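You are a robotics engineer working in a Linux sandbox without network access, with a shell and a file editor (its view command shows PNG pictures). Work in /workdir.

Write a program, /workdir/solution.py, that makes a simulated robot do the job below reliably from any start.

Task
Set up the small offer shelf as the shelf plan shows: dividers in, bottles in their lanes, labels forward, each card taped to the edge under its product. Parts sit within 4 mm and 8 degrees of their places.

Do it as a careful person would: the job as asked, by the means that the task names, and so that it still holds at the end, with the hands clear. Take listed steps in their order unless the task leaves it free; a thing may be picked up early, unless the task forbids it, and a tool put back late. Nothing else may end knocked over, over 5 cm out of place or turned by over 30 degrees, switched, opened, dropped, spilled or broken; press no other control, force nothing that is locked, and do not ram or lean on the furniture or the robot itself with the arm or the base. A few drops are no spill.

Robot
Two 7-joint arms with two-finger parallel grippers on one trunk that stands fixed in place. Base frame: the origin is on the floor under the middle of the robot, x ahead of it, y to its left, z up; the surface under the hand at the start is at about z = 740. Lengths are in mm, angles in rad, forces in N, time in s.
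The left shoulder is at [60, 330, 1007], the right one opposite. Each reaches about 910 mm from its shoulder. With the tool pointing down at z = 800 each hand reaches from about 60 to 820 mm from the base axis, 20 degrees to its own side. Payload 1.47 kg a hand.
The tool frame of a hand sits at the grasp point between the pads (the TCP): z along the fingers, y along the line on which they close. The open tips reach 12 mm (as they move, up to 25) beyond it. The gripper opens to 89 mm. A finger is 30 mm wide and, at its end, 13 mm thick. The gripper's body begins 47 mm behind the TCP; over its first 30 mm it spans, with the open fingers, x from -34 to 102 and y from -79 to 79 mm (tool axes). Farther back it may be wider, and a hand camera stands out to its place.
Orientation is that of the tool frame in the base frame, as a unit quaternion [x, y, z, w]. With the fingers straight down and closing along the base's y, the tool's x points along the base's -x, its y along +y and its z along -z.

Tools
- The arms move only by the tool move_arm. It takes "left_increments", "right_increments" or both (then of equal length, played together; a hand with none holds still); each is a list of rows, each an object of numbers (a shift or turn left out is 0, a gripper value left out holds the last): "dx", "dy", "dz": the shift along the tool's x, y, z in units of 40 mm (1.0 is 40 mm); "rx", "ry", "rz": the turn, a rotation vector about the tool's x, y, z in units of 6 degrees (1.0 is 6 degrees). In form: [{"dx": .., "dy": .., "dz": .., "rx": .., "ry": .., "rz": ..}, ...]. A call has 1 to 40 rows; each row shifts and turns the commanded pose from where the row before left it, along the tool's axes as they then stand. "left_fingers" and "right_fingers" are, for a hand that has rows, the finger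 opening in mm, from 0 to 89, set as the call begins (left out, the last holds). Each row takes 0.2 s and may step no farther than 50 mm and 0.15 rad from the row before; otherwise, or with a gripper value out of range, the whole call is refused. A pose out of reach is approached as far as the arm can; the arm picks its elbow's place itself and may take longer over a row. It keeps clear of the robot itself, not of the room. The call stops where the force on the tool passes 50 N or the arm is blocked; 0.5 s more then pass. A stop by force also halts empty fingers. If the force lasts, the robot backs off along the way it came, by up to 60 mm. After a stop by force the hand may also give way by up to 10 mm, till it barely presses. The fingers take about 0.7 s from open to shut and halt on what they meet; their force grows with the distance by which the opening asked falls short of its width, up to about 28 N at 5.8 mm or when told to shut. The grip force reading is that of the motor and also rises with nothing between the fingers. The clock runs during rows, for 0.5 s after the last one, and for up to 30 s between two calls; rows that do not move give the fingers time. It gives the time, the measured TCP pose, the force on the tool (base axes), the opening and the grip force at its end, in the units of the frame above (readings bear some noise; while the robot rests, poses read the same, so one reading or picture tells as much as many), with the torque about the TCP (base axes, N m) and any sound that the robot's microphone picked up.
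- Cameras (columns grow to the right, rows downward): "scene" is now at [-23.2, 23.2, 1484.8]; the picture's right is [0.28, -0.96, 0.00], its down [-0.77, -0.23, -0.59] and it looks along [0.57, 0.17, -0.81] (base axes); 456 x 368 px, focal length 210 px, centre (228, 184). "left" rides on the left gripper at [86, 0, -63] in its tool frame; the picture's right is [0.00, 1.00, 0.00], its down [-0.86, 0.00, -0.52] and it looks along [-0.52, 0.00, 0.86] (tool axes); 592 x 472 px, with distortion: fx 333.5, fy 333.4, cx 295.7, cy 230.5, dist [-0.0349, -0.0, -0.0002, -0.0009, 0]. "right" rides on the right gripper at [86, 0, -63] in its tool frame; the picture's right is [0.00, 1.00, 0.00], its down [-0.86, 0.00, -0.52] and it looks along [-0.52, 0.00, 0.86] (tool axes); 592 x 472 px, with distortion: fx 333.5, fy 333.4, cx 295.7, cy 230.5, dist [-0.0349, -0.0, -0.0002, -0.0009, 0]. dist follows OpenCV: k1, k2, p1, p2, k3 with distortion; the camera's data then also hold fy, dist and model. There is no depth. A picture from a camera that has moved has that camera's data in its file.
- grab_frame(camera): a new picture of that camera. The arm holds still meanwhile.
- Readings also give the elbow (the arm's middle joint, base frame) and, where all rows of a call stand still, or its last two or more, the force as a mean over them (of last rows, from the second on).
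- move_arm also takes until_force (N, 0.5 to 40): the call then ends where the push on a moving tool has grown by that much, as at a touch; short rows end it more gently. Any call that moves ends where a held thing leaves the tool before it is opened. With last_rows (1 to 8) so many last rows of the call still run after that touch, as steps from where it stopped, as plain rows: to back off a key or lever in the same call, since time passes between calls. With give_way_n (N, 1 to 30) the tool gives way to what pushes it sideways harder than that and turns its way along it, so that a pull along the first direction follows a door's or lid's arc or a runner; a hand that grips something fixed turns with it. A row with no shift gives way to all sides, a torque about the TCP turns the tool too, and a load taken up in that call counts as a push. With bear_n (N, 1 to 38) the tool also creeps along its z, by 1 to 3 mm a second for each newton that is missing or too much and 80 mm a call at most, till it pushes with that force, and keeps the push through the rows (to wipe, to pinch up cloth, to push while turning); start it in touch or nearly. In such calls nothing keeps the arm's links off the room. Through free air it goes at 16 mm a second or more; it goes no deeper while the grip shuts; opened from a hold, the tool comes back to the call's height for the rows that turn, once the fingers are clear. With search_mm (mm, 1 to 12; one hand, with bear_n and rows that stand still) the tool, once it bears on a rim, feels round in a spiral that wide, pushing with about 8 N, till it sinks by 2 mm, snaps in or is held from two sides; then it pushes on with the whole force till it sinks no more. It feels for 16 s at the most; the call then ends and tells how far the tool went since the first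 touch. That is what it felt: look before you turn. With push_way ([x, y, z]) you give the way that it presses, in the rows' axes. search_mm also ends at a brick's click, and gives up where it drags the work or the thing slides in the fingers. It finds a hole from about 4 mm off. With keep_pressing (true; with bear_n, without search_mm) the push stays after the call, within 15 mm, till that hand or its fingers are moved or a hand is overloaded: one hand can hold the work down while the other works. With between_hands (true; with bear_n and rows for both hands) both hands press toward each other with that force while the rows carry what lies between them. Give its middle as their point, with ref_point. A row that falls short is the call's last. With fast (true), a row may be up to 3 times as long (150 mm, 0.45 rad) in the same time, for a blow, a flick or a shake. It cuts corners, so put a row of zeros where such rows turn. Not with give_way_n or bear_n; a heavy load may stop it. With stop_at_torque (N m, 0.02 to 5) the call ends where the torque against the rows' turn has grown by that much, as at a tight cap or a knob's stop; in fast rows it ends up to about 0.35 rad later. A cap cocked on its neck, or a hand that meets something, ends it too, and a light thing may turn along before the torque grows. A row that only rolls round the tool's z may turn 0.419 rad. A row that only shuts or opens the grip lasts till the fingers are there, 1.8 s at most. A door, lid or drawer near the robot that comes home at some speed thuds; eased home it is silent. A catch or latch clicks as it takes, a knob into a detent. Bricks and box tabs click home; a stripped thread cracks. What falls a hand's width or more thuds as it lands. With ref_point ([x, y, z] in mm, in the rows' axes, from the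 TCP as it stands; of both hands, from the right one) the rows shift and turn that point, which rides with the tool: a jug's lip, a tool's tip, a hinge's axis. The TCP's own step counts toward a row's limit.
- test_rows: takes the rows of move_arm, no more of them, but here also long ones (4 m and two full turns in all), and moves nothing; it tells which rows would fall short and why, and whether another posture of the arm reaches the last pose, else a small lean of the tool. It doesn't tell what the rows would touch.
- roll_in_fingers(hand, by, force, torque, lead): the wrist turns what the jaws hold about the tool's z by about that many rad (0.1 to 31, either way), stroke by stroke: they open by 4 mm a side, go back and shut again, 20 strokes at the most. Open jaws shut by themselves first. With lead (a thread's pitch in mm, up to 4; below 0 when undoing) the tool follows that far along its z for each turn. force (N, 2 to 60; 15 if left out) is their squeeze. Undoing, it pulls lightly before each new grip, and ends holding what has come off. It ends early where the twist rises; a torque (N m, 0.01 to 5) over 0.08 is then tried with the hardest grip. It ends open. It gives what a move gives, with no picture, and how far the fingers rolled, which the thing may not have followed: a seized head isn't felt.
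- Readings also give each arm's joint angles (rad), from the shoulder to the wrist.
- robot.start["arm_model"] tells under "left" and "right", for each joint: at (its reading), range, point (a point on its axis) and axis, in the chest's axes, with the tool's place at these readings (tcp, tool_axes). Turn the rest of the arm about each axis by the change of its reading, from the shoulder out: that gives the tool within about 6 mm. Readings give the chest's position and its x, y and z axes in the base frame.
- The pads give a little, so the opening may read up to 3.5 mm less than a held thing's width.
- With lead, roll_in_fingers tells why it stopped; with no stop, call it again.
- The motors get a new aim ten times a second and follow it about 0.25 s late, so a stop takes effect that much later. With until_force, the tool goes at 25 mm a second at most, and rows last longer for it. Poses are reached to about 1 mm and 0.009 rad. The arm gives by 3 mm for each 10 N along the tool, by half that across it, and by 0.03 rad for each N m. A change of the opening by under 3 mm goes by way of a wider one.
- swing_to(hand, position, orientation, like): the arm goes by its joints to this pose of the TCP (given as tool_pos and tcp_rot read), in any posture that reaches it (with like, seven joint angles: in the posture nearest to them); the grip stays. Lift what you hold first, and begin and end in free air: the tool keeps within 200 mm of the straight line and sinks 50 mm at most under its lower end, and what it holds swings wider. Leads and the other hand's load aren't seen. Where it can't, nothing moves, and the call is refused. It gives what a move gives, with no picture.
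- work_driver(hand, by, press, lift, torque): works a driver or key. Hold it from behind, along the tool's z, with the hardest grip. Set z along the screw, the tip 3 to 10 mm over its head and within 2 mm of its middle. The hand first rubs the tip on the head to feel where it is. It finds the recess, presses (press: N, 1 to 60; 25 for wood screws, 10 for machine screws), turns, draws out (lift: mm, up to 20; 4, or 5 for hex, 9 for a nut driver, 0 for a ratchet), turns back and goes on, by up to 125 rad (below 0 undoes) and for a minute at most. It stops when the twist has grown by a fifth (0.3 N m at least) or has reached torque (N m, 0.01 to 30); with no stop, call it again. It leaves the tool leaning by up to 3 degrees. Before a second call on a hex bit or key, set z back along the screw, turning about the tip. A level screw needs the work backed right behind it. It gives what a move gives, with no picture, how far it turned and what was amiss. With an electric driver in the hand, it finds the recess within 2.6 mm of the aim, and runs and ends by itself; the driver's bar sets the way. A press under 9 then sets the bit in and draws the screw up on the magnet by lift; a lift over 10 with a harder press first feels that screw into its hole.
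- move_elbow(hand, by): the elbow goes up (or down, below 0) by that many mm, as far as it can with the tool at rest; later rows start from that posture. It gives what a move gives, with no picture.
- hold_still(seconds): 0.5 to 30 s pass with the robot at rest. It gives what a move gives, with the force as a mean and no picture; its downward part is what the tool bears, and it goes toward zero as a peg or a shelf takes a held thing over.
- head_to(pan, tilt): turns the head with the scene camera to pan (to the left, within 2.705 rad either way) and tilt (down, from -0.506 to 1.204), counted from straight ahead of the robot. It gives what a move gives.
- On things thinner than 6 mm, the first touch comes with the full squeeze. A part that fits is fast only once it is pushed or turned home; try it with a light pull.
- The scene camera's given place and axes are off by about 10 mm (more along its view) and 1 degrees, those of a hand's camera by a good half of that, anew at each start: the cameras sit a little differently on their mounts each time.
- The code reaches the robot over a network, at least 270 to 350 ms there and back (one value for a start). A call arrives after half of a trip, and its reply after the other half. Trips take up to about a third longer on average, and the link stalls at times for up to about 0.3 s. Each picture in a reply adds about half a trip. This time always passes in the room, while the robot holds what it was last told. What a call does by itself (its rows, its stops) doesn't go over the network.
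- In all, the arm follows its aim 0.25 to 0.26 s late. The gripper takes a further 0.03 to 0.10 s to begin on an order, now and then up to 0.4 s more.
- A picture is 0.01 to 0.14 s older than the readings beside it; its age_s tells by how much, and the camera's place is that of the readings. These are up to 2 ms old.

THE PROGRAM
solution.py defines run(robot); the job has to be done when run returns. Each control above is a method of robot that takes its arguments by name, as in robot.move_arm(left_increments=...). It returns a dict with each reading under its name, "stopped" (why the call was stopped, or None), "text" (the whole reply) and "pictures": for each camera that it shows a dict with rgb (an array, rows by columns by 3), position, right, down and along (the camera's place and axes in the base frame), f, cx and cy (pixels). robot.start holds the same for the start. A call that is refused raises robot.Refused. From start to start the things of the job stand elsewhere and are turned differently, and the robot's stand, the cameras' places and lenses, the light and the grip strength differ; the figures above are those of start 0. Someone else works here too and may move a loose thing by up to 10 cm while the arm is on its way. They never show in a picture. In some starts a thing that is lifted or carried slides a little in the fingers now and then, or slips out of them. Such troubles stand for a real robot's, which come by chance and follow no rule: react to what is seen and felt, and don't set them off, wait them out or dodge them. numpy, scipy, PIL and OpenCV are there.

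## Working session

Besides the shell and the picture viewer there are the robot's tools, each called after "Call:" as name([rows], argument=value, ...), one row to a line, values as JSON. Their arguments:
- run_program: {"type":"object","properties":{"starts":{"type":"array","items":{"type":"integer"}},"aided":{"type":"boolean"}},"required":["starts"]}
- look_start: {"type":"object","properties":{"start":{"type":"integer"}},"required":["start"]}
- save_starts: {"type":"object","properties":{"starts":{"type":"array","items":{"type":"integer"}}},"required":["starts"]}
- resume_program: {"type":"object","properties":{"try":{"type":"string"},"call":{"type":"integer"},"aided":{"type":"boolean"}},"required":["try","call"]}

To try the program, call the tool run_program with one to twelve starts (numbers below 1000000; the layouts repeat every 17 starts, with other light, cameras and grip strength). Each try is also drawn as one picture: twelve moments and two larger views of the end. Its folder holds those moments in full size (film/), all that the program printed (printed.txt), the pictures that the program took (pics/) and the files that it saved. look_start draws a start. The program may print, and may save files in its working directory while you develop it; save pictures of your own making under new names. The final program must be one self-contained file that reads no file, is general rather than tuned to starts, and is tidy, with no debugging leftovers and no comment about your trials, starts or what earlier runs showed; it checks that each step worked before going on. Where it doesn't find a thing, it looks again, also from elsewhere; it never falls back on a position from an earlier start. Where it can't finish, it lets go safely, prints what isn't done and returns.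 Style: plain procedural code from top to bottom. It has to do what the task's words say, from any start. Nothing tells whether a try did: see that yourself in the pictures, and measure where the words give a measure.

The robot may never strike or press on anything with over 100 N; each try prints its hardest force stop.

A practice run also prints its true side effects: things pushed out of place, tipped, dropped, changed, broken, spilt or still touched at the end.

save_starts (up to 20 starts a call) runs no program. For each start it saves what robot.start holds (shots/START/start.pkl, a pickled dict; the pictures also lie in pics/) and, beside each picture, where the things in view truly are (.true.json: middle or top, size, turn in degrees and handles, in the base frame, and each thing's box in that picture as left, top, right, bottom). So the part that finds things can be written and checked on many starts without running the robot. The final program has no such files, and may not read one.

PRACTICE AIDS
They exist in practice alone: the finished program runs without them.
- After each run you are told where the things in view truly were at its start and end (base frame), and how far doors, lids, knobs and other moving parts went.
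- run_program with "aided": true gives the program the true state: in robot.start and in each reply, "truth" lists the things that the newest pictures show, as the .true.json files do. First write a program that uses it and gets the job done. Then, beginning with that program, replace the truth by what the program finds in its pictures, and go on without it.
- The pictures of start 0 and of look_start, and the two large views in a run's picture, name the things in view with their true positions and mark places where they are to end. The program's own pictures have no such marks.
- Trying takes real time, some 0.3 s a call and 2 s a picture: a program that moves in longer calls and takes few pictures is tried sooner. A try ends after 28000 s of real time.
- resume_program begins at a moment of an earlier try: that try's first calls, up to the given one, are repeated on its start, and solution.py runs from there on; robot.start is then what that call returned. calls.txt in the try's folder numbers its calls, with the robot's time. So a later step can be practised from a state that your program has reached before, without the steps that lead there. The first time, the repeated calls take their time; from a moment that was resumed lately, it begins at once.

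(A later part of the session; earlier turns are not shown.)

```bash
cd /workdir && cat src/e_shelf.py src/f_colour.py src/g_fit.py
```

```text
# ---------------------------------------------------------------- fitting outlines to pictures

BRIGHTER, DARKER, ANY, DARK_LINE = range(4)


def stroke(start, end, outward, look, spacing=6.0):
    """An edge as rows of: a point, the way along it, the way out across it, and how it looks from inside out."""
    start, end = np.array(start, float), np.array(end, float)
    points = np.linspace(start, end, max(2, round(np.linalg.norm(end - start) / spacing)))
    return np.hstack([points, np.tile([*unit(end - start), *outward, look], (len(points), 1))])


def find_edges(view, pose, outline, reach, colour=None):
    """Where the picture shows the outline, with the colour inside it: (the points seen, their pixels, the normals there)."""
    points = apply(pose, outline[:, :3])
    pixels = project(view, points)
    along = project(view, points + outline[:, 3:6] @ pose[:3, :3].T) - pixels
    along /= np.maximum(np.linalg.norm(along, axis=1, keepdims=True), 1e-9)
    normals = along[:, ::-1] * (-1, 1)
    normals *= np.sign(((project(view, points + outline[:, 6:9] @ pose[:3, :3].T) - pixels) * normals).sum(1))[:, None]
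    steps = np.arange(-reach - 3, reach + 3.01, 0.25)
    across = pixels[:, None] + steps[:, None] * normals[:, None]
    profile = np.mean([sample(view.rgb, across + k * along[:, None], cv2.INTER_CUBIC) for k in (-2, -1, 0, 1, 2)], 0)
    profile /= np.maximum(profile.mean((1, 2), keepdims=True), 0) + 20
    slope = gaussian_filter1d(profile, 3, axis=1, order=1) * 4
    answers = [slope.mean(2), -slope.mean(2), np.sqrt((slope ** 2).mean(2)),
               gaussian_filter1d(profile.mean(2), 4, axis=1, order=2) * 40]
    answer = np.choose(outline[:, 9:].astype(int), answers)[:, 12:-12]
    steps, rows = steps[12:-12], np.arange(len(outline))
    peaks = (answer[:, 1:-1] > answer[:, :-2]) & (answer[:, 1:-1] >= answer[:, 2:])
    merit = np.minimum(answer[:, 1:-1], 0.25) * peaks * np.exp(-0.5 * (steps[1:-1] / reach) ** 2)
    if colour is not None:
        shown = sample(feature(view, colour), across)
        inside = np.max([shown[:, 13 - k:-13 - k] for k in (4, 8, 12)], 0)
        merit *= np.clip(1.5 * (inside - 0.8 * shown[:, 23:-3]), 0, 1)
    best = merit.argmax(1) + 1
    before, peak, after = (answer[rows, best + k] for k in (-1, 0, 1))
    offset = steps[best] + 0.125 * (before - after) / np.minimum(before - 2 * peak + after, -1e-9)
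    seen = (merit.max(1) > 0.02) & (sample(view.clear, across[:, [8, -9]]).min(1) > 0.99)
    return outline[seen, :3], (pixels + normals * offset[:, None])[seen], normals[seen]


def misses(view, pose, edges):
    points, pixels, normals = edges
    return ((project(view, apply(pose, points)) - pixels) * normals).sum(1)


# ---------------------------------------------------------------- the shelf

def shelf_outline(eye):
    """The shelf's edges that show from the eye, in its own frame."""
    parts = [stroke((28, y, 0), (125, y, 0), (0, side, 0), BRIGHTER, 8)
             for side in (-1, 1) for y in PITCH * np.arange(-2, 3) + side * 3.7]
    parts += [stroke((x, -205, z), (x, 205, z), outward, look, 8) for x, z, outward, look, shown in (
        (0, 0, (-1, 0, 0), BRIGHTER, eye[0] > 5), (DECK_DEPTH, 0, (1, 0, 0), BRIGHTER, eye[0] < 140),
        (21.2, 0, (1, 0, 0), DARK_LINE, True), (146.9, 40.9, (0, 0, -1), BRIGHTER, eye[0] < 100)) if shown]
    return np.vstack(parts)


def spot_shelf(view, near, span):
    """The shelf's rough pose within the span round a pose: a blue deck with five dark slots. None if there is none."""
    logs = np.log(view.rgb + 8)
    blue = logs[..., 2] - logs[..., 0]
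    grey = logs.mean(2)
    xs, ys = np.arange(-60, 200, 3.0), np.arange(-279, 280, 3.0)
    x, y = np.meshgrid(xs, ys, indexing="ij")
    deck = (x > 0) & (x < DECK_DEPTH) & (np.abs(y) < DECK_HALF)
    around = (x < -30) | (x > DECK_DEPTH) | (np.abs(y) > DECK_HALF + 12)
    slots = deck & (x > 21) & (x < 135) & (np.abs(wrap(y / PITCH * 2 * np.pi)) < 0.2)
    best = (0.25, None)
    for yaw in np.radians(np.arange(-span[1], span[1] + 1, 2)):
        frame = near @ turn(0, 0, yaw)
        wide = [np.arange(axis[0] - span[0], axis[-1] + span[0] + 1, 3.0) for axis in (xs, ys)]
        pixels = project(view, apply(frame, grid(*wide, (0,)))).reshape(len(wide[0]), len(wide[1]), 2)
        seen = sample(view.clear, pixels) > 0.99
        flat_blue, flat_grey = sample(blue, pixels), sample(grey, pixels)
        blueness = np.clip((flat_blue - np.percentile(flat_blue[seen], 25) - 0.1) * 5, 0, 1)
        lines = np.clip((cv2.blur(flat_grey, (9, 1)) - flat_grey) * 3, 0, 1)
        score = sum(cv2.matchTemplate((image * seen).astype(np.float32), pattern.astype(np.float32), cv2.TM_CCORR)
                    for image, pattern in ((blueness, deck / deck.sum() - around / around.sum()), (lines, slots / slots.sum())))
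        row, column = np.unravel_index(score.argmax(), score.shape)
        if score.max() > best[0]:
            best = (score.max(), frame @ shift(3 * row - span[0], 3 * column - span[0], 0))
    return best[1]


def calibrate(views):
    """Fits the shelf's pose and the errors of both camera mounts to the shelf's edges in the views."""
    start = world.shelf

    def placed(values):
        errors = dict(zip(HANDS, (values[4:10], values[10:])))
        return start @ upright(*values[:3], values[3] / 300), [mounted(view, errors[view.camera]) for view in views]

    def residuals(values):
        shelf, moved = placed(values)
        return np.concatenate([misses(view, shelf, edges) for view, edges in zip(moved, found)] + [values / 15])

    values = np.zeros(16)
    for reach in (14, 10, 7, 5, 3, 2, 2):
        shelf, moved = placed(values)
        found = [find_edges(view, shelf, shelf_outline(apply(inverse(shelf), view.eye)), reach) for view in moved]
        values = least_squares(residuals, values, loss="cauchy", f_scale=max(0.4, reach / 4), max_nfev=12).x
    world.shelf = placed(values)[0]
    world.mount.update(left=values[4:10], right=values[10:])
    return np.mean(np.abs(residuals(values)) < 0.8)


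# ---------------------------------------------------------------- colours, and searching by them

TABLE_COLOUR = np.array([180, 175, 155], np.float32)

# Hue in degrees, saturation and brightness as ranges, in a picture balanced to the table's colour.
COLOURS = {
    "floor wash": ((20, 35), (0.60, 1), (50, 400)), "floor wash cap": ((5, 28), (0.17, 0.58), (35, 150)),
    "surface cleaner": ((112, 152), (0.12, 0.42), (80, 400)), "surface cleaner cap": ((140, 176), (0.2, 0.65), (30, 135)),
    "bath cleaner": ((-48, -12), (0.27, 1), (30, 400)), "bath cleaner cap": ((24, 41), (0.19, 0.42), (185, 400)),
    "toilet gel": ((174, 200), (0.45, 1), (30, 400)), "toilet gel cap": ((35, 47), (0.55, 1), (140, 400)),
    "header": ((85, 140), (0.2, 0.7), (20, 110)), "yellow": ((50, 66), (0.5, 1), (70, 400)),
    "wood": ((26, 42), (0.33, 0.62), (45, 190)),
}


def balance(view):
    """Scales the view's colours so that the table has its usual one."""
    points = on_shelf(0, 0, 0) + grid(range(-160, 440, 12), range(-640, 380, 12), (-DECK_HEIGHT,))
    pixels = project(view, points)
    colours = sample(view.rgb, pixels[(sample(view.clear, pixels) > 0.99) & in_sight(view.eye, points, obstacles())])
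    known = world.cast.get(view.camera)
    if known is not None:
        colours = colours[np.abs(np.log((colours + 1) / (colours[:, 1:2] + 1) / known)).max(1) < 0.07]
    if len(colours) > 60:
        table = np.median(colours, 0)
        world.cast.setdefault(view.camera, table / table[1])
    else:
        table = world.cast.get(view.camera, TABLE_COLOUR / 175) * np.percentile(view.rgb[..., 1], 70)
    view.rgb = (view.rgb * TABLE_COLOUR / table).astype(np.float32)
    return view


def within(values, bounds, soft):
    return np.clip(np.minimum(values - bounds[0], bounds[1] + soft * (bounds[1] == 1) - values) / soft + 0.5, 0, 1)


def feature(view, name):
    """A picture, 0 to 1, of how well each pixel answers to the name."""
    if name not in view.features:
        rgb = cv2.GaussianBlur(view.rgb, (0, 0), 0.7) + 1
        hue, saturation, value = cv2.split(cv2.cvtColor(rgb, cv2.COLOR_RGB2HSV))
        if name == "white":
            image = np.clip((rgb[..., 2] / rgb[..., 0] - 0.88) / 0.09, 0, 1) * np.clip((value - 90) / 90, 0, 1)
            image *= np.clip((0.2 - saturation) / 0.08, 0, 1)
        elif name == "ink":
            image = np.clip((175 - rgb[..., 2]) / 80, 0, 1)
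        elif name == "dark":
            image = np.clip((135 - value) / 50, 0, 1)
        else:
            hues, saturations, values = COLOURS[name]
            image = (within((hue + 90) % 360 - 90, hues, (hues[1] - hues[0]) / 3) * within(saturation, saturations, 0.08)
                     * within(value, values, 25))
        view.features[name] = image.astype(np.float32)
    return view.features[name]


def probes(name, weight, points):
    """Points in a thing's frame that should show a feature (or, with a weight below 0, should not)."""
    return [(point, name, weight / len(points)) for point in np.array(points, float)]


def search(views, pattern, frame, span, cell, yaws, room):
    """How well the views fit the pattern for each yaw and each cell within the span round the frame."""
    border = int(max(np.hypot(*point[:2]) for point, _, _ in pattern) / cell) + 1
    inner = [2 * int(half / cell) + 1 for half in span]
    axes = [(np.arange(count + 2 * border) - count // 2 - border) * cell for count in inner]
    layers = {}
    for height in {point[2] for point, _, _ in pattern}:
        points = apply(frame, grid(*axes, (height,)))
        pixels = [project(view, points) for view in views]
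        seen = [sample(view.clear, each) for view, each in zip(views, pixels)]
        for view, mask in zip(views, seen):
            mask[mask > 0] *= in_sight(view.eye, points[mask > 0], room)
        for name in {name for point, name, _ in pattern if point[2] == height}:
            total = sum(sample(feature(view, name), each) * mask for view, each, mask in zip(views, pixels, seen))
            layers[height, name] = (total / np.maximum(sum(seen) + 0.2, min(len(views), 2))).reshape(len(axes[0]), -1)
    scores = np.zeros((len(yaws), *inner), np.float32)
    for score, yaw in zip(scores, yaws):
        offsets = np.round(apply(turn(0, 0, yaw), [point for point, _, _ in pattern])[:, :2] / cell).astype(int) + border
        for (i, j), (point, name, weight) in zip(offsets, pattern):
            score += weight * layers[point[2], name][i:i + inner[0], j:j + inner[1]]
    return scores


def peaks(scores, frame, cell, yaws, apart, count):
    """The best scores that lie apart from each other, with their poses."""
    best, which = cv2.GaussianBlur(scores.max(0), (0, 0), 0.7), scores.argmax(0)
    found = []
    for _ in range(count):
        i, j = np.unravel_index(best.argmax(), best.shape)
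        found.append((best[i, j], frame @ upright((i - len(best) // 2) * cell, (j - best.shape[1] // 2) * cell, 0, yaws[which[i, j]])))
        cv2.circle(best, (int(j), int(i)), int(apart / cell), -9, -1)
    return found


# ---------------------------------------------------------------- the plan

PLAN_LEAN, PLAN_PITCH = 0.436, 88.0


def read_plan(views):
    """Finds the plan behind the shelf and reads its products from left to right. False if it cannot be read."""
    def drawn(ys, heights):
        return apply(turn(0, PLAN_LEAN, 0), grid((0,), ys, heights))

    lanes = PLAN_PITCH * (1.5 - np.arange(4))
    pattern = (probes("ink", 0.5, drawn(np.add.outer(lanes, (-26, -10, 14)).ravel(), (156, 168)))
               + probes("ink", -0.5, drawn(np.add.outer(PLAN_PITCH * np.arange(-2, 3), (-16, 4)).ravel(), (156, 168)))
               + probes("ink", 0.5, drawn((-187, 187), (8, 30)) .tolist() + drawn(lanes, (84,)).tolist())
               + probes("ink", -0.5, drawn((-201, -172, -60, 60, 172, 201), (8, 30))))
    frame, yaws = world.shelf @ shift(290, 0, 0), np.radians(np.arange(-24, 25, 1.5))
    score, pose = peaks(search(views, pattern, frame, (90, 180), 3, yaws, fixtures()), frame, 3, yaws, 0, 1)[0]
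    shown = np.zeros((4, 4))
    for view, (lane, y) in itertools.product(views, enumerate(lanes)):
        pixels = project(view, apply(pose, drawn(y + np.arange(-24, 15, 4), range(154, 173, 4))))
        shown[lane] += [np.mean(sample(feature(view, product) * view.clear, pixels)) for product in PRODUCTS]
    order = max(itertools.permutations(range(4)), key=lambda each: shown[range(4), each].sum())
    if score < 0.3 or shown[range(4), order].min() < 0.3:
        return False
    world.plan, world.lanes = pose @ turn(0, PLAN_LEAN, 0), [PRODUCTS[i] for i in order]
    return True


# ---------------------------------------------------------------- what the things look like

# Heights on a bottle's body with its half depth and half width there, and how square its section is.
SHAPES = {
    "floor wash": (((0, 16.5, 25), (5, 18.3, 27), (100, 18.3, 27), (110, 17, 24), (118, 14, 18), (124, 12, 12)), 3.0),
    "surface cleaner": (((0, 16.5, 25), (5, 18.3, 27), (112, 18.3, 27), (118, 17, 24), (122, 14, 18), (125, 12, 12)), 3.0),
    "bath cleaner": (((0, 16.5, 25), (5, 18.3, 27), (112, 18.3, 27), (118, 17, 24), (122, 14, 18), (125, 12, 12)), 3.0),
    "toilet gel": (((0, 16.5, 25), (5, 18.3, 27), (80, 18.3, 27), (100, 16.5, 23), (115, 14, 17), (124, 12, 12)), 3.0),
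}
CAP = ((129, 13.5, 13.5), (152, 13.5, 13.5), (153, 12.7, 12.7))
LABELS = {-1: (21, 16, 86), 1: (19.3, 17.5, 82.3)}


def rings(levels, squareness):
    way = np.exp(1j * np.linspace(0, 2 * np.pi, 40, endpoint=False))
    x, y = (np.sign(part) * np.abs(part) ** (2 / squareness) for part in (way.real, way.imag))
    return np.vstack([np.column_stack([depth * x, width * y, z + 0 * x]) for z, depth, width in levels])


def on_label(product, side, ys, zs):
    """Points on a bottle's front (side -1) or back."""
    (_, (_, depth, width), *_), squareness = SHAPES[product]
    y, z = grid(ys, zs).T
    return np.column_stack([side * depth * (1 - np.abs(y / width) ** squareness) ** (1 / squareness), y, z])


def divider_face(x):
    arc = np.exp(1j * np.linspace(0, np.pi / 2, 6)) * 13 + (42.5 - 13j)
    return np.array([(x, side * spot.real, spot.imag) for side in (-1, 1) for spot in (*arc, 55.5 - 55j)])


def silhouette(view, pose, points):
    """The outline of the convex hull of the points, and its corners in the picture."""
    pixels = project(view, apply(pose, points)).astype(np.float32)
    loop = cv2.convexHull(pixels, returnPoints=False)[:, 0]
    loop = np.append(loop, loop[0])
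    length = np.append(0, np.cumsum(np.linalg.norm(np.diff(pixels[loop], axis=0), axis=1)))
    at = np.arange(0, length[-1] - 0.2, max(4, length[-1] / 120))
    spots, ahead = (np.column_stack([np.interp(at + k, length, axis) for axis in points[loop].T]) for k in (0, 0.2))
    ways = [way / np.linalg.norm(way, axis=1, keepdims=True) for way in (ahead - spots, spots - points.mean(0))]
    return np.column_stack([spots, *ways, np.full(len(at), ANY)]), pixels[loop]


def outlines(thing, view, pose):
    """The thing's edges that show in the view, each with the colour inside it."""
    eye = apply(inverse(pose), view.eye)
    side = 1 if eye[0] > 0 else -1
    if thing.kind == "divider":
        faces = divider_face(2.5 * side), divider_face(-2.5 * side)
        return [(silhouette(view, pose, points)[0], None) for points in (np.vstack(faces), faces[0])[:1 + (abs(eye[0]) > 20)]]
    if thing.kind == "card":
        parts = [(silhouette(view, pose, grid((-0.3, 0.3), (-45, 45), (-64, 0)))[0], None)]
        if eye[0] < -0.2 * np.linalg.norm(eye):
            parts += [(stroke((-0.5, -42, z), (-0.5, 42, z), (0, 0, up), ANY, 4), colour)
                      for z, up, colour in ((-15.4, -1, "header"), (-32, 1, "yellow"))]
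        return parts
    cap, corners = silhouette(view, pose, rings(CAP, 2))
    body = silhouette(view, pose, rings(*SHAPES[thing.product]))[0]
    uncovered = [cv2.pointPolygonTest(corners, tuple(pixel), True) < -2 for pixel in project(view, apply(pose, body[:, :3]))]
    parts = [(cap, thing.product + " cap"), (body[uncovered], thing.product)]
    half, low, high = LABELS[side]
    for ys, zs, along, inward in (((-half, half), np.arange(low + 3, high, 6), (0, 0, 1), (0, -1, 0)),
                                  (np.linspace(3 - half, half - 3, 8), (low, high), (0, 1, 0), (0, 0, -1))):
        spots = on_label(thing.product, side, ys, zs)
        normals = spots * (1, 0.35, 0)
        facing = ((eye - spots) * normals).sum(1) / np.linalg.norm(eye - spots, axis=1) / np.linalg.norm(normals, axis=1)
        rows = np.column_stack([spots, np.tile(along, (len(spots), 1)), np.sign(spots - (0, 0, 50)) * inward, np.full(len(spots), ANY)])
        parts.append((rows[facing > 0.2], thing.product))
    return parts


# ---------------------------------------------------------------- fitting a thing to pictures

# How far a pose may stray from a guess: along x, y and z in mm, and about them in rad.
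STANDING = np.array([30, 30, 0.4, 0.003, 0.003, 1.0])
LEANING = np.array([30, 30, 0.4, 0.003, 0.05, 1.0])
LOOSE = np.array([30, 30, 30, 0.5, 0.5, 0.5])


def edges_of(thing, view, pose, reach, room):
    """The edges of the thing that are found in the view, and how many could have been."""
    found, expected = [], 0
    for outline, colour in outlines(thing, view, pose):
        points = apply(pose, outline[:, :3])
        outline = outline[(sample(view.clear, project(view, points)) > 0.99) & in_sight(view.eye, points, room)] if len(points) else outline
        if len(outline):
            found.append(find_edges(view, pose, outline, reach, colour))
            expected += len(outline)
    return [np.vstack(part) for part in zip(*found)] or [np.zeros((0, width)) for width in (3, 2, 2)], expected


def refine(thing, views, guess, frame, slack, reaches, room):
    """The guess moved in the frame until the thing's edges lie on those in the views, and the share of them that do."""
    to_frame = inverse(frame) @ guess

    def placed(values):
        return frame @ shift(*values[:3] * slack[:3]) @ turn(*values[3:] * slack[3:]) @ to_frame

    def residuals(values):
        return np.concatenate([misses(view, placed(values), edges) for view, (edges, _) in zip(views, found)])

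    values = np.zeros(6)
    for reach in reaches:
        found = [edges_of(thing, view, placed(values), reach, room) for view in views]
        miss, step = residuals(values), np.zeros(6)
        slopes = np.column_stack([(residuals(values + probe) - miss) * 1e3 for probe in np.eye(6) / 1e3])
        for scale in np.array([1, 0.7, 0.5, 0.4]) * max(reach / 2, 1.5):
            weighted = slopes.T / (1 + ((miss + slopes @ step) / scale) ** 2) / max(reach, 4)
            step = np.linalg.solve(weighted @ slopes + np.eye(6), -weighted @ miss - values)
        values = values + step
    return np.sum(np.abs(residuals(values)) < 1) / (sum(count for _, count in found) + 10), placed(values)
```

```bash
cd /workdir && cat src/h_plan.py src/i_handle.py dev/aided_run.py
```

```text
# ---------------------------------------------------------------- choosing a hand and a grasp

OPEN_TO_TAKE = {"bottle": 50.0, "divider": 30.0, "card": 24.0}
OPEN_TO_LEAVE = {"bottle": 40.0, "divider": 20.0, "card": 12.0}
HELD_WIDTH = {"bottle": (23.0, 30.0), "divider": (2.5, 7.0), "card": (0.4, 2.0)}
BACK_OFF = 55.0


def slot_place(index):
    return world.shelf @ upright(SLOT_X, PITCH * (2 - index), 43.0, np.pi / 2)


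def bottle_place(lane, x):
    return world.shelf @ shift(x, PITCH * (1.5 - lane), 0)


def card_place(lane):
    return world.shelf @ shift(-0.8, PITCH * (1.5 - lane), 6.8)


def grasps(kind):
    """The tool's poses in a thing's frame, each with how awkward it is, the handiest first."""
    if kind == "card":
        return [(0.0, shift(0, 0, 19.8) @ turn(0, 0, side * np.pi / 2) @ DOWN) for side in (-1, 1)]
    if kind == "divider":
        options = [(abs(lean), shift(0, 0, -12) @ turn(0, 0, side * np.pi / 2) @ turn(0, lean, 0) @ shift(0, 0, 12) @ DOWN)
                   for side in (-1, 1) for lean in np.radians(range(-40, 41, 10))]
    else:
        options = [(abs(lean) + 0.3 * abs(np.sin(spin)),
                    shift(0, 0, 143 + 4 * abs(lean)) @ turn(0, 0, spin) @ turn(0, lean, 0) @ shift(0, 0, 13) @ DOWN)
                   for spin in np.radians(range(0, 360, 15)) for lean in np.radians((0, -10, -20, -30, -40, -48, 10, 20, 30))]
    return sorted(options, key=lambda option: option[0])


def entry(kind, place):
    """Where a carried thing waits before it goes straight into its place."""
    if kind == "card":
        return place @ shift(-24, 0, 8)
    depth = apply(inverse(world.shelf), place[:3, 3])[0]
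    if kind == "bottle" and 0 < depth < DECK_DEPTH and place[2, 3] > TABLE_Z + 50:
        return shift(*world.shelf[:3, 0] * (40 - depth)) @ shift(0, 0, 16) @ place
    return shift(0, 0, 28) @ place


def reach_for(hand, thing, place, grasp):
    """The tool's pose on a thing; a divider has play enough for a slight lean toward the shoulder."""
    pose = place @ grasp
    leaned = within_reach(hand, pose, (0, 0, 30), (0, 1, 2, 3, 4), 640) if thing.kind == "divider" else None
    return pose if leaned is None else leaned


def effort(hand, thing, place, grasp, room, taking):
    """How hard it is to take or leave a thing there with that grasp; infinite where it cannot be done."""
    pose = reach_for(hand, thing, place, grasp) if taking else place @ grasp
    moved = shift(0, 0, 25) @ pose if taking else entry(thing.kind, place) @ grasp
    poses = [pose, pose @ shift(0, 0, -35), moved]
    longest = max(stretch(hand, each) for each in poses)
    if longest > 644:
        return np.inf
    balls = hand_balls((OPEN_TO_TAKE if taking else OPEN_TO_LEAVE)[thing.kind])
    gap = gaps(carried(balls[balls[:, 2] < 0] if thing.kind == "card" else balls, poses), room).min()
    joints = easy_joints(hand, pose) if gap > 3 else None
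    if joints is None or gaps(link_balls(hand, joints), room).min() < 20:
        return np.inf
    return max(longest - 610, 0) / 50 + max(12 - gap, 0) / 15 + max(abs(joints[6]) - 2, 0) + 0.2 * abs(joints[4])


def grasps_at(thing, place, taking, among=None):
    """What each hand and grasp costs at the place, for those that work."""
    room, options = obstacles(thing), grasps(thing.kind)
    keys = itertools.product(HANDS, range(len(options))) if among is None else among
    costs = {(hand, i): effort(hand, thing, place, options[i][1], room, taking) + options[i][0] / 2 for hand, i in keys}
    return {key: cost for key, cost in costs.items() if cost < np.inf}


def stopovers(thing):
    """Free places where a thing can be set down to be taken anew."""
    if thing.kind == "divider":
        places = [slot_place(index) for index in (2, 1, 3, 0, 4)]
    elif thing.kind == "bottle":
        spots = [bottle_place(lane, 45) for lane in (1, 2, 0, 3)] + world.vacated
        places = [spot @ turn(0, 0, yaw) for spot in spots for yaw in np.radians(range(0, 360, 30))]
    else:
        places = []
    room = obstacles(thing)
    for place in places:
        points = carried(load_balls(thing, np.eye(4)), [shift(0, 0, 25) @ place])
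        if gaps(points, room).min() > 12:
            yield place


def plan_move(thing, goal):
    """The next legs toward the goal, best first, as (cost, hand, grasp, place): straight there or to a stopover."""
    options = grasps(thing.kind)
    taking, leaving = grasps_at(thing, thing.pose, True), grasps_at(thing, goal, False)
    legs = [(taking[key] + leaving[key], key, goal) for key in taking if key in leaving]
    if taking and leaving and min([leg[0] for leg in legs], default=9) > 2:
        first, second = (sorted(costs, key=costs.get)[:40] for costs in (taking, leaving))
        for place in stopovers(thing):
            down = grasps_at(thing, place, False, first)
            up = grasps_at(thing, place, True, second) if down else {}
            if up:
                key = min(down, key=lambda each: down[each] + taking[each])
                legs.append((1.5 + taking[key] + down[key] + min(up[each] + leaving[each] for each in up), key, place))
    return [(cost, hand, options[i][1], place) for cost, (hand, i), place in sorted(legs, key=lambda leg: leg[0])]


def can_carry(hand, thing, grasp, place):
    """Whether there is a free way from taking the thing to its place's entry."""
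    start = shift(0, 0, 25) @ reach_for(hand, thing, thing.pose, grasp)
    joints = easy_joints(hand, start)
    balls = np.vstack([hand_balls(HELD_WIDTH[thing.kind][1]), load_balls(thing, grasp)])
    goal = entry(thing.kind, place) @ grasp
    return joints is not None and route(hand, start, goal, joints, balls, obstacles(thing), 30.0) is not None


# ---------------------------------------------------------------- taking and leaving things

def name_of(thing):
    return "divider" if thing.kind == "divider" else f"{thing.product} {thing.kind}"


def check_hold(hand):
    thing = world.load[hand]
    low, high = HELD_WIDTH[thing.kind]
    if not low <= world.reading[hand + "_width"] <= high:
        raise RuntimeError(f"the {name_of(thing)} is not between the fingers")


def backed_off(hand, pose):
    """The pose drawn back along the fingers, as far as the arm reaches."""
    poses = [pose @ shift(0, 0, -back) for back in (BACK_OFF, 45, 35)]
    return next((each for each in poses if stretch(hand, each) < 642), poses[-1])


def squared(thing, held):
    """The thing's pose in the tool's frame once the pads have centred it and set it square to them."""
    if thing.kind == "bottle":
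        axis, pivot = np.cross(held[:3, 2], unit(held[:3, 2] * (1, 0, 1))), apply(held, (0, 0, 143))
    else:
        axis, pivot = np.cross(held[:3, 0], (0, np.sign(held[1, 0]), 0)), held[:3, 3]
    return shift(pivot[0], 0, pivot[2]) @ turn(*axis) @ shift(*-pivot) @ held


def take(hand, thing, grasp):
    """Grips the thing and lifts it clear of what it stands on or in."""
    opening = OPEN_TO_TAKE[thing.kind]
    travel(hand, backed_off(hand, reach_for(hand, thing, thing.pose, grasp)), opening)
    confirm(thing, photograph(hand))
    goal = reach_for(hand, thing, thing.pose, grasp)
    near = goal @ shift(0, 0, -12 if thing.kind == "card" else -32)
    must(glide(hand, near))
    settle(hand, near, 1.5)
    must(nudge(hand, goal[:3, 3] - near[:3, 3], 5.0, until_force=5))
    settle(hand, goal, 0.7 if thing.kind == "card" else 1.0)
    set_fingers(hand, 0)
    world.load[hand], world.grasp[hand] = thing, inverse(squared(thing, inverse(pose_of(hand)) @ thing.pose))
    check_hold(hand)
    if thing.kind == "bottle" and thing.pose[2, 3] < TABLE_Z + 10:
        world.vacated.append(thing.pose)
    must(nudge(hand, (0, 0, 25), 8.0))
    check_hold(hand)
    photograph(hand)


def let_go(hand):
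    thing = world.load[hand]
    thing.pose = pose_of(hand) @ inverse(world.grasp[hand])
    set_fingers(hand, OPEN_TO_LEAVE[thing.kind])
    world.load[hand] = None
    must(glide(hand, backed_off(hand, world.aim[hand]), 12.0))


def bring(hand, place):
    """Carries the held thing to its place's entry and finds how it sits in the fingers now."""
    thing = world.load[hand]
    travel(hand, entry(thing.kind, place) @ world.grasp[hand])
    check_hold(hand)
    inspect_load(hand)


def stand_bottle(hand, place):
    above = shift(0, 0, 6) @ place @ world.grasp[hand]
    must(glide(hand, shift(0, 0, 10) @ above, rest=0))
    must(glide(hand, above))
    settle(hand, above, 0.9)
    if not nudge(hand, (0, 0, -13), 1.0, until_force=2.5):
        raise RuntimeError("the bottle finds nothing to stand on")
    check_hold(hand)


def insert_divider(hand, place):
    seated = place @ world.grasp[hand]
    for across, along in ((0, 0), (0, 1.5), (0, -1.5), (1.2, 0), (-1.2, 0), (0, 3), (0, -3)):
        above = shift(*place[:3, :3] @ (across, along, 15)) @ seated
        must(glide(hand, above, 8.0))
        settle(hand, above, 0.6)
        nudge(hand, (0, 0, -19), 1.5, until_force=5)
        check_hold(hand)
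        if pose_of(hand)[2, 3] - seated[2, 3] < 4:
            return
    raise RuntimeError("the divider does not go into its slot")


def stick_card(hand, place):
    before = place @ shift(-5, 0, 0) @ world.grasp[hand]
    must(glide(hand, shift(0, 0, 7) @ before, 8.0))
    settle(hand, shift(0, 0, 4) @ before, 1.2)
    settle(hand, before, 0.6)
    if not nudge(hand, 11 * place[:3, 0], 1.0, until_force=5):
        raise RuntimeError("the card does not meet the shelf's edge")
    if (pose_of(hand)[:3, 3] - before[:3, 3]) @ place[:3, 0] < 2:
        nudge(hand, (0, 0, 3))
        raise RuntimeError("the card is held off the shelf's edge")


def press_card(hand, lane):
    """Presses the tape home with the fingertips, in the middle and toward both ends."""
    tip = card_place(lane) @ shift(0, 0, -24) @ turn(0, -0.6, 0) @ DOWN @ shift(-15, 0, -24.5)
    ready = shift(*-12 * world.shelf[:3, 0]) @ tip
    travel(hand, shift(*-20 * world.shelf[:3, 0]) @ shift(0, 0, 30) @ ready, 0)
    for opening in (0, 46):
        must(glide(hand, ready, fingers=opening, rest=4))
        if not nudge(hand, 22 * world.shelf[:3, 0], 1.5, until_force=12):
            raise RuntimeError("the fingertips do not meet the card")
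        must(glide(hand, ready, 6.0, rest=0))
    must(glide(hand, ready @ shift(0, 0, -70)))


def move_thing(thing, goal):
    """Brings the thing to the goal, by way of a stopover where one grasp cannot do it."""
    for _ in range(4):
        legs = plan_move(thing, goal)
        for _, hand, grasp, place in legs[:8]:
            park(OTHER[hand])
            if can_carry(hand, thing, grasp, place):
                break
        else:
            raise RuntimeError(f"no way is found to move the {name_of(thing)}")
        take(hand, thing, grasp)
        bring(hand, place)
        {"bottle": stand_bottle, "divider": insert_divider, "card": stick_card}[thing.kind](hand, place)
        let_go(hand)
        confirm(thing, photograph(hand))
        if place is goal:
            return hand
    raise RuntimeError(f"the {name_of(thing)} does not get to its place")


def true_pose(t):
    yaw = np.radians(t["yaw"]); c = t["centre"]
    if "bottle" in t["name"]: return upright(c[0], c[1], (TABLE_Z if c[2] < 860 else world.shelf[2, 3]), yaw + np.pi / 2)
    if "divider" in t["name"]: return upright(c[0], c[1], c[2] + 27.7, yaw)
    return upright(c[0], c[1], c[2] + 32, yaw + np.pi / 2)

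def true_things():
    out = []
    t = LOG["truth"]
    for t in (t["things"] if isinstance(t, dict) else t) or []:
        kind = t["name"].split()[-1]
        if kind in ("bottle", "divider", "card"):
            out.append((kind, next((p for p in PRODUCTS if p in t["name"]), None), true_pose(t), t))
    return out

def note_all():
    for kind, product, pose, t in true_things():
        if not any(k.kind == kind and k.product == product and distance(k.pose, pose) < 20 for k in world.things):
            world.things.append(SimpleNamespace(kind=kind, product=product, pose=pose, done=False))

def match(thing, near):
    c = [(distance(near, p), p, t) for k, pr, p, t in true_things() if k == thing.kind and pr == thing.product
         and not any(o is not thing and o.kind == k and distance(o.pose, p) < 8 for o in world.things)]
    return min(c, key=lambda x: x[0]) if c else (None, None, None)

def say(*a):
    print("t=%.0f c%d v%d" % (world.reading["clock"], LOG["calls"], LOG["n"]), *a)

def confirm(thing, view):
    d, p, t = match(thing, thing.pose)
    if p is None:
        say("NOT SEEN", name_of(thing)); return
    e = inverse(thing.pose) @ p
    if d > 1.8 or abs(np.sin(yaw_of(e))) > 0.04 or t["tilt"] % 90 > 2: say("DIFF", name_of(thing), e[:3, 3], "%.0f" % np.degrees(yaw_of(e)), t["tilt"], t["centre"])
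    if thing.kind == "divider" and np.cos(yaw_of(e)) < 0: p = p @ turn(0, 0, np.pi)
    thing.pose = p
    if d > 8: raise RuntimeError("moved")

def inspect_load(hand):
    thing = world.load[hand]; near = pose_of(hand) @ inverse(world.grasp[hand])
    photograph(hand)
    if thing.kind == "card":
        if look_at_face(OTHER[hand], thing, near, grid((0,), (-40, 40), (-10, -55)), (-1,), 300.0) is None: say("TROUBLE", "", "no observer")
    d, p, t = match(thing, near)
    if p is None: say("LOAD NOT SEEN", name_of(thing)); return
    mid = {"bottle": 76.5, "divider": -27.5, "card": -32}[thing.kind]
    e = apply(inverse(near @ shift(0, 0, mid)), t["centre"])
    dy = wrap(2 * (yaw_of(p) - yaw_of(near))) / 2
    if np.linalg.norm(e) > 1.8 or abs(dy) > 0.04 or t["tilt"] % 90 > 1 and t["tilt"] % 90 < 89:
        say("SLID", name_of(thing), e, "%.0f" % np.degrees(dy), t["tilt"])
        world.grasp[hand] = inverse(near @ shift(*e)) @ pose_of(hand)

def begin(robot):
    world.robot, world.reading = robot, robot.start
    load_arms(robot.start)
    world.aim = {hand: pose_of(hand) for hand in HANDS}
    world.opening = {hand: world.reading[hand + "_width"] for hand in HANDS}
    world.load, world.grasp = dict.fromkeys(HANDS), dict.fromkeys(HANDS)
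    world.mount = {camera: np.zeros(6) for camera in HANDS + ("scene",)}
    world.shelf, world.things, world.vacated, world.cast = None, [], [], {}
    world.unseen = [box(np.eye(4), (180, -900, 0), (1200, 900, 910)), box(np.eye(4), (630, -500, 0), (1200, 500, 1100))]

def survey(robot):
    for hand in HANDS:
        park(hand)
    world.reading = robot.head_to(pan=0.0, tilt=0.92)
    world.shelf = spot_shelf(photograph("scene"), shift(520, 0, TABLE_Z + DECK_HEIGHT), (270, 24))
    world.plan = world.shelf @ shift(230, 0, 0) @ turn(0, PLAN_LEAN, 0)
    world.unseen = [box(np.eye(4), (180, -900, 0), (1200, 900, 900))]
    views = []
    for hand in HANDS:
        s = SIDE[hand]
        def see(*a):
            v = look(hand, *a); note_all(); return v
        views.append(see(on_shelf(50, s * 80, 340), on_shelf(70, s * 60, 0), 0))
        if hand == "left":
            world.shelf = spot_shelf(views[0], world.shelf, (75, 4))
        views.append(see(on_shelf(50, s * 130, 230), on_shelf(75, s * 110, 0), -s * 1.7))
        views.append(see(on_shelf(50, s * 130, 230), on_shelf(75, s * 110, 0), s * 1.7))
        views.append(see(on_shelf(-70, s * 90, 300), on_shelf(210, s * 20, 30)))
        if hand == "left":
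            see(on_shelf(-120, 330, 330), on_shelf(-40, 330, -40))
            see(on_shelf(170, 330, 340), on_shelf(220, 330, -40))
        else:
            see(on_shelf(-290, -20, 260), on_shelf(-150, 0, -60))
            see(on_shelf(20, -350, 280), on_shelf(40, -350, -60))
        park(hand)
    say("cal %.2f" % calibrate(views), world.shelf[:3, 3], len(world.things))
    say(read_plan([mounted(v, world.mount[v.camera]) for v in views]), apply(inverse(world.shelf), world.plan[:3, 3]), np.degrees(yaw_of(world.plan)), getattr(world, "lanes", None) == list(PRODUCTS))
    world.unseen = []

def nearest_hand(point):
    return min(HANDS, key=lambda h: np.linalg.norm(world.arm[h].shoulder - point) - 80 * (distance(world.aim[h], park_pose(h)) > 10))

def attempt(thing, goal, lane=None):
    for _ in range(3):
        try:
            world.focus = thing
            if thing.kind != "divider":
                first = nearest_hand(thing.pose[:3, 3])
                for hand in (first, OTHER[first]):
                    park(OTHER[hand])
                    if thing.kind == "bottle":
                        v = look_at_face(hand, thing, thing.pose, grid((0,), (-15, 15), (25, 50, 75)), (-1, 1))
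                    else:
                        v = look_at_face(hand, thing, thing.pose, grid((0,), (-40, 0, 40), (-5, -25)), (-1,), 220.0)
                    if v is not None: break
                else: raise RuntimeError("no view")
                confirm(thing, v)
            hand = move_thing(thing, goal)
            if lane is not None:
                park(OTHER[hand]); press_card(hand, lane); confirm(thing, photograph(hand))
            thing.done = True
            e = inverse(goal) @ thing.pose
            if distance(goal, thing.pose) > 2.2 or abs(np.sin(yaw_of(e))) > 0.05: say("placed", name_of(thing), e[:3, 3], "%.0f" % np.degrees(yaw_of(e)))
            return
        except RuntimeError as e:
            say("TROUBLE", name_of(thing), str(e)[:200])
            if str(e).startswith('no way'): thing.done = True; return
            for hand in HANDS:
                if world.load[hand] is not None:
                    photograph(hand); say(match(thing, pose_of(hand))[2], pose_of(hand)[:3, 3], world.reading[hand + "_width"])
                    low, high = HELD_WIDTH[thing.kind]
                    if low <= world.reading[hand + "_width"] <= high: raise
                    world.load[hand] = None; nudge(hand, (0, 0, 40)); photograph(hand); park(hand); photograph("scene")
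                    d, p, t = match(thing, thing.pose); say("FELL", t)
                    if p is not None:
                        thing.pose = p
                        c = np.array(t["centre"])
                        try:
                            look(hand, c + (-60, 0, 330), c); look(hand, c + (-150, SIDE[hand] * 100, 250), c)
                        except RuntimeError: pass
                    thing.done = True; return

def run(robot):
    begin(robot); survey(robot)
    of = lambda kind, product=None: [t for t in world.things if t.kind == kind and t.product == product and not t.done]
    for index in range(5):
        goal = slot_place(index)
        attempt(min(of("divider"), key=lambda t: min([l[0] for l in plan_move(t, goal)], default=99)), goal)
    count = [0] * 4
    def priority(t):
        x, y, _ = apply(inverse(world.shelf), t.pose[:3, 3])
        return (not (x > 150 and y < 260), -PRODUCTS.index(t.product), x)
    for thing in sorted([t for t in world.things if t.kind == "bottle"], key=priority):
        lane = PRODUCTS.index(thing.product)
        attempt(thing, bottle_place(lane, (121, 77)[count[lane]])); count[lane] += 1
    for lane, product in enumerate(PRODUCTS):
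        for thing in of("card", product):
            attempt(thing, card_place(lane), lane)
    for hand in HANDS:
        park(OTHER[hand])
        look(hand, on_shelf(-220, SIDE[hand] * 100, 170), on_shelf(30, SIDE[hand] * 100, 30))
        look(hand, on_shelf(40, SIDE[hand] * 108, 380), on_shelf(78, SIDE[hand] * 108, 30))
    park("right")
```

```bash
cd /workdir && cat dev/lib.py dev/tail_log.py dev/t_plan.py dev/fake.py dev/mont.py; ls runs; du -sh runs; df -h /workdir | tail -1
```

```text
import pickle,glob,sys,time,os
os.chdir('/workdir')
exec(''.join(open(f).read() for f in sorted(glob.glob('src/[a-z]_*.py'))))
np.set_printoptions(precision=1,suppress=True,linewidth=170)
world.mount={k:np.zeros(6) for k in ('left','right','scene')}; world.unseen=[]; world.cast={}; world.things=[]; world.load=dict.fromkeys(HANDS); world.grasp=dict.fromkeys(HANDS)
load_arms(pickle.load(open('shots/0/start.pkl','rb')))
def rec(f):
    r=pickle.load(open(f,'rb')); r['picture']['rgb']=cv2.imdecode(r['picture']['rgb'],1); r['file']=f; return r
def view_of(r):
    c=r['camera']; world.reading=r['reading']
    v=make_view(c,r['picture']) if c=='scene' else make_view(c,r['picture'],pose_of(c),r['reading'][c+'_width'])
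    v.rec=r; return v
def load_run(d,n=None):
    fs=sorted(glob.glob(d+'/v*.pkl')); last=pickle.load(open(fs[-1],'rb'))
    world.mount=last['mount']; world.shelf=last['shelf']
    if not np.any(world.mount['left']):
        vs=[view_of(rec(f)) for f in fs]; calibrate([vs[i] for i in (1,2,3,4,7,8,9,10)])
    world.cast={}; world.things=[]; world.plan=world.shelf@shift(255,0,0)@turn(0,PLAN_LEAN,0)
    return [balance(view_of(rec(f))) for f in fs[:n]]
def show(ims,cols,name='a',gamma=.75):
    h=max(i.shape[0] for i in ims); w=max(i.shape[1] for i in ims)
    ims=[np.repeat(i[...,None],3,2) if i.ndim==2 else i for i in ims]
    ims=[np.pad(255*(np.clip(i,0,255)/255.)**gamma,((0,h-i.shape[0]),(0,w-i.shape[1]),(0,0))).astype(np.uint8) for i in ims]
    while len(ims)%cols: ims.append(ims[0]*0)
    cv2.imwrite('pics/%s.png'%name,np.vstack([np.hstack(ims[i:i+cols]) for i in range(0,len(ims),cols)])[:,:,::-1])
def face(v,T,ys,zs,img=None):
    Z,Y=np.meshgrid(zs,ys,indexing='ij'); P=np.stack([0*Y,Y,Z],-1)
    return sample(v.rgb if img is None else img,project(v,apply(T,P)))
def pic(run,i):
    r=rec('runs/%s/v%03d.pkl'%(run,i)); im=r['picture']['rgb'].astype(np.float32); im=im*200/np.percentile(im,90)
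    im=np.ascontiguousarray(im); cv2.putText(im,'%s v%d'%(run[4:],i),(5,16),0,.55,(255,0,255),2); return im
def pics(lst,cols=3,scale=.75,name='a'):
    show([cv2.resize(pic(*x),None,fx=scale,fy=scale,interpolation=cv2.INTER_AREA) for x in lst],cols,name)
import json
GOOD=[d for d in sorted(glob.glob('runs/01[56]_start*')) if not d.endswith(('start16','start7'))]
def truths(r):
    T=r['truth']; return (T['things'] if isinstance(T,dict) else T) or []
def tpose(t,deck=844.4):
    yaw=np.radians(t['yaw']); c=t['centre']
    if 'bottle' in t['name']: return upright(c[0],c[1],740 if c[2]<818 else deck if abs(c[2]-921)<1.1 else c[2]-76.5,yaw+np.pi/2)
    if 'divider' in t['name']: return upright(c[0],c[1],803 if c[2]==775 else deck+43 if c[2]==860 else c[2]+27.5,yaw)
    return upright(c[0],c[1],c[2]+32,yaw+np.pi/2)
def tthing(t):
    return SimpleNamespace(kind=t['name'].split()[-1],product=next((p for p in PRODUCTS if p in t['name']),None),pose=tpose(t),truth=t)
def tthings(r): return [tthing(t) for t in truths(r) if t['name'].split()[-1] in('bottle','divider','card')]
def each_view(runs,want=lambda r:True):
    """yields balanced views with world set to the truth of that moment"""
    for d in runs:
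        fs=sorted(glob.glob(d+'/v*.pkl')); last=pickle.load(open(fs[-1],'rb'))
        world.mount=last['mount']; world.shelf=last['shelf']; world.cast={}; world.things=[]; world.plan=last.get('plan',None)
        if world.plan is None: world.plan=world.shelf@shift(275,0,0)@turn(0,PLAN_LEAN,0)
        for k in (1,7): balance(view_of(rec(fs[k])))
        for f in fs:
            r=pickle.load(open(f,'rb')); r['file']=f
            if not want(r): continue
            r['picture']['rgb']=cv2.imdecode(r['picture']['rgb'],1); world.things=tthings(r)
            yield balance(view_of(r))
def overlay(v,t,pose,zoom=3,half=70,room=None):
    c=project(v,apply(pose,(0,0,85 if t.kind=='bottle' else -30))).astype(int); im=np.pad(v.rgb,((300,300),(300,300),(0,0)))
    c=np.clip(c,-100,(690,570)); o=c-half
    im=cv2.resize(im[o[1]+300:o[1]+300+2*half,o[0]+300:o[0]+300+2*half],None,fx=zoom,fy=zoom,interpolation=cv2.INTER_CUBIC)
    for rows,_ in outlines(t,v,pose):
        for p in project(v,apply(pose,rows[:,:3])): cv2.circle(im,tuple((((p-o+.5)*zoom-.5)*16).astype(int).tolist()),14,(255,0,0),-1,8,4)
    return im


# ---- development only
import pickle, time
np.set_printoptions(precision=2, suppress=True, linewidth=170)
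LOG = dict(n=0, truth=None, calls=0)
class Spy:
    def __init__(self, robot):
        self._r = robot; self.start = robot.start; self.Refused = robot.Refused
    def __getattr__(self, name):
        f = getattr(self._r, name)
        def call(**a):
            r = f(**a); LOG['calls'] += 1
            if name == 'grab_frame':
                LOG['n'] += 1; LOG['truth'] = r.get('truth')
                cam = a['camera']
                pic = dict(r['pictures'][cam]); pic['rgb'] = cv2.imencode('.png', pic['rgb'], [cv2.IMWRITE_PNG_COMPRESSION, 1])[1]
                import inspect
                tag = [s.function for s in inspect.stack()[1:8]]
                pickle.dump(dict(camera=cam, picture=pic, truth=r.get('truth'), call=LOG['calls'], tag=tag,
                                 reading={k: v for k, v in world.reading.items() if k not in ('pictures', 'truth', 'arm_model')},
                                 shelf=world.shelf, mount=dict(world.mount), things=world.things, load=world.load, grasp=world.grasp,
                                 plan=getattr(world, 'plan', None), focus=getattr(world, 'focus', None)), open('v%03d.pkl' % LOG['n'], 'wb'))
            else:
                extra = [l for l in r['text'].split('\n') if not l.startswith(('left_', 'right_', 'clock', 'chest', 'head pan', 'left joints', 'right joints'))]
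                hands = [h for h in HANDS if h + '_increments' in a or a.get('hand') == h]
                with open('moves.txt', 'a') as o:
                    for h in hands:
                        print(LOG['calls'], name, 't=%.1f' % r['clock'], h[0], len(a.get(h + '_increments', [])), np.array(r[h + '_tool_pos']), 'w', r[h + '_width'], 'F', r[h + '_contact_force'],
                              'q', np.array(r[h + '_joint angles']).round(1).tolist(), r['stopped'] or '', extra or '', file=o)
            return r
        return call
_run = run
def run(robot):
    t = time.time(); c = time.process_time()
    try:
        _run(Spy(robot))
    except RuntimeError as e:
        import traceback
        print('CRASH', str(e)[:150], [f.name for f in traceback.extract_tb(e.__traceback__)][2:])
        pickle.dump({k: v for k, v in vars(world).items() if k != 'robot'}, open('crash.pkl', 'wb'))
    finally:
        print('[dev] real %.0f s, cpu %.0f s, calls %d, pictures %d, clock %.0f' % (time.time() - t, time.process_time() - c, LOG['calls'], LOG['n'], world.reading['clock']))
import time,sys,json
import glob; SRC=''.join(open(f).read() for f in sorted(glob.glob('src/[a-z]_*.py'))+['dev/aided_run.py']); exec(SRC); exec(open('dev/fake.py').read())
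np.set_printoptions(precision=1,suppress=True,linewidth=150)
LOG=dict(calls=0,n=0,truth=None)
_s=spot_shelf
spot_shelf=lambda v,n,s: _s(v,n,s) if v.camera=='scene' else n
calibrate=lambda v:0
_b=balance; balance=lambda v:v
_r=read_plan
exec(__import__('re').search(r'def read_plan.*?return True',SRC,16).group(0).replace('score < 0.3 or shown[range(4), order].min() < 0.3','0').replace('def read_plan','def _r').replace('(90, 180)','(30, 120)'))
read_plan=lambda v:_r([_b(make_view('scene',f.start['pictures']['scene']))])
confirm=lambda *a:None
check_hold=lambda h:None
match=lambda *a:(None,None,None)
_n=nudge
def nudge(hand,way,step=20.,**o):
    if o.get('until_force') and step<2:
        _n(hand,np.array(way)*(.8 if step==1.5 and way[2] else .46),step); return 'touch'
    return _n(hand,way,step,**o)
Fake.move_elbow=lambda s,hand,by:(s.q.__setitem__(hand,easy_joints(hand,s.T[hand])),s.out())[1]
_say=say
def say(*a):
    if a[0]=='TROUBLE':
        pickle.dump({k:v for k,v in vars(world).items() if k!='robot'},open('/tmp/fail%d.pkl'%n,'wb'))
        raise KeyError(a[2]+str(apply(inverse(world.shelf),world.focus.pose[:3,3])))
_t=take
def take(h,t,g):
    N.append(h[0].upper()+t.kind[0]+'%d'%np.degrees(np.pi-tilt_of(g))); _t(h,t,g)
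for n in map(int,sys.argv[1:]):
    f=Fake(n,globals()); t=time.time(); N=[]
    T={(x['name'],tuple(x['centre'])):x for c in ('scene','left','right') for x in json.load(open(f'shots/{n}/pics/000_{c}.true.json'))['things']}
    T=list(T.values()); c=[x for x in T if x['name'] in('surface cleaner card','floor wash card')]
    T.append(dict(c[0],name='toilet gel card',centre=np.mean([x['centre'] for x in c],0)))
    LOG['truth']=T
    try: run(f); e=''
    except (RuntimeError,KeyError) as x: e=x
    print(n,'rows',f.rows,'calls',f.calls,'sw',f.swings,'pics',f.pics,round(time.time()-t,1),apply(inverse(world.shelf),world.plan[:3,3])[:2],e,' '.join(N),flush=True)
# kinematic stand-in for the robot, to try the planning offline
import pickle, json
class Fake:
    class Refused(Exception): pass
    def __init__(s, n, env):
        s.e = env; s.start = pickle.load(open('/workdir/shots/%d/start.pkl' % n, 'rb')); s.r = dict(s.start); s.n = n
        env['load_arms'](s.start); s.q = {h: env['np'].array(s.r[h + '_joint angles']) for h in ('left', 'right')}
        env['world'].reading = s.r
        s.T = {h: env['pose_of'](h) for h in s.q}; s.rows = 0; s.calls = 0; s.swings = 0; s.pics = 0
    def out(s):
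        np = s.e['np']; r = dict(s.r); r['text'] = ''; r['stopped'] = None; s.calls += 1
        for h in s.q:
            r[h + '_tool_pos'] = s.T[h][:3, 3].tolist(); r[h + '_tcp_rot'] = s.e['Rotation'].from_matrix(s.T[h][:3, :3]).as_quat().tolist(); r[h + '_joint angles'] = s.q[h].tolist()
        s.r = r; return dict(r)
    def move_arm(s, **a):
        e = s.e; np = e['np']
        for h in s.q:
            if h + '_fingers' in a: s.r[h + '_width'] = a[h + '_fingers']
            rows = a.get(h + '_increments', []); assert len(rows) <= 40
            for row in rows:
                d = np.array([row.get(k, 0) for k in ('dx', 'dy', 'dz')]) * 40; w = np.array([row.get(k, 0) for k in ('rx', 'ry', 'rz')]) * np.radians(6)
                assert np.linalg.norm(d) <= 50 and np.linalg.norm(w) <= .15, (d, w)
                s.T[h] = s.T[h] @ e['shift'](*d) @ e['turn'](*w); q = e['solve_joints'](h, s.T[h], s.q[h], 0.0); s.rows += 1
                if q is None:
                    r = s.out(); r['text'] = 'out of reach'; print('FAKE out of reach', h, s.T[h][:3, 3], e['stretch'](h, s.T[h]), s.q[h]); return r
                s.q[h] = q
        return s.out()
    def swing_to(s, hand, position, orientation, like):
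        s.q[hand] = s.e['np'].array(like); s.swings += 1; return s.out()
    def head_to(s, **a): return s.out()
    def hold_still(s, **a): return s.out()
    def grab_frame(s, camera):
        s.pics += 1; return dict(pictures=s.start['pictures'], text='', stopped=None)
import sys,cv2,numpy as np
# mont.py out cols scale flip files...
out,cols,sc,flip=sys.argv[1],int(sys.argv[2]),float(sys.argv[3]),int(sys.argv[4])
ims=[]
for f in sys.argv[5:]:
    im=cv2.imread(f)
    if im is None: continue
    if flip and im.shape[1]==592: im=im[::-1,::-1].copy()
    im=np.clip(255*(im/255.)**0.75,0,255).astype(np.uint8)
    im=cv2.resize(im,(int(592*sc),int(472*sc)),interpolation=cv2.INTER_CUBIC if sc>=1 else cv2.INTER_AREA)
    cv2.putText(im,f.split('/')[-1][:-4],(3,14),0,0.5,(0,255,255),1)
    ims.append(im)
while len(ims)%cols: ims.append(ims[0]*0)
cv2.imwrite('/workdir/pics/'+out+'.png',np.vstack([np.hstack(ims[i:i+cols]) for i in range(0,len(ims),cols)]))
002_start1
003_start0
004_start0
005_start0
006_start0
007_start0
008_start0
009_start0
010_start0
011_start0
012_start0
013_start0
013_start13
013_start2
014_start0
014_start1
014_start4
015_start0
015_start1
015_start4
016_start10
016_start11
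016_start13
016_start14
016_start16
016_start2
016_start3
016_start5
016_start6
016_start7
016_start8
016_start9
017_start0
017_start6
018_start0
018_start6
1.2G	runs
/dev/vda        252G  2.6G   79G   4% /
```

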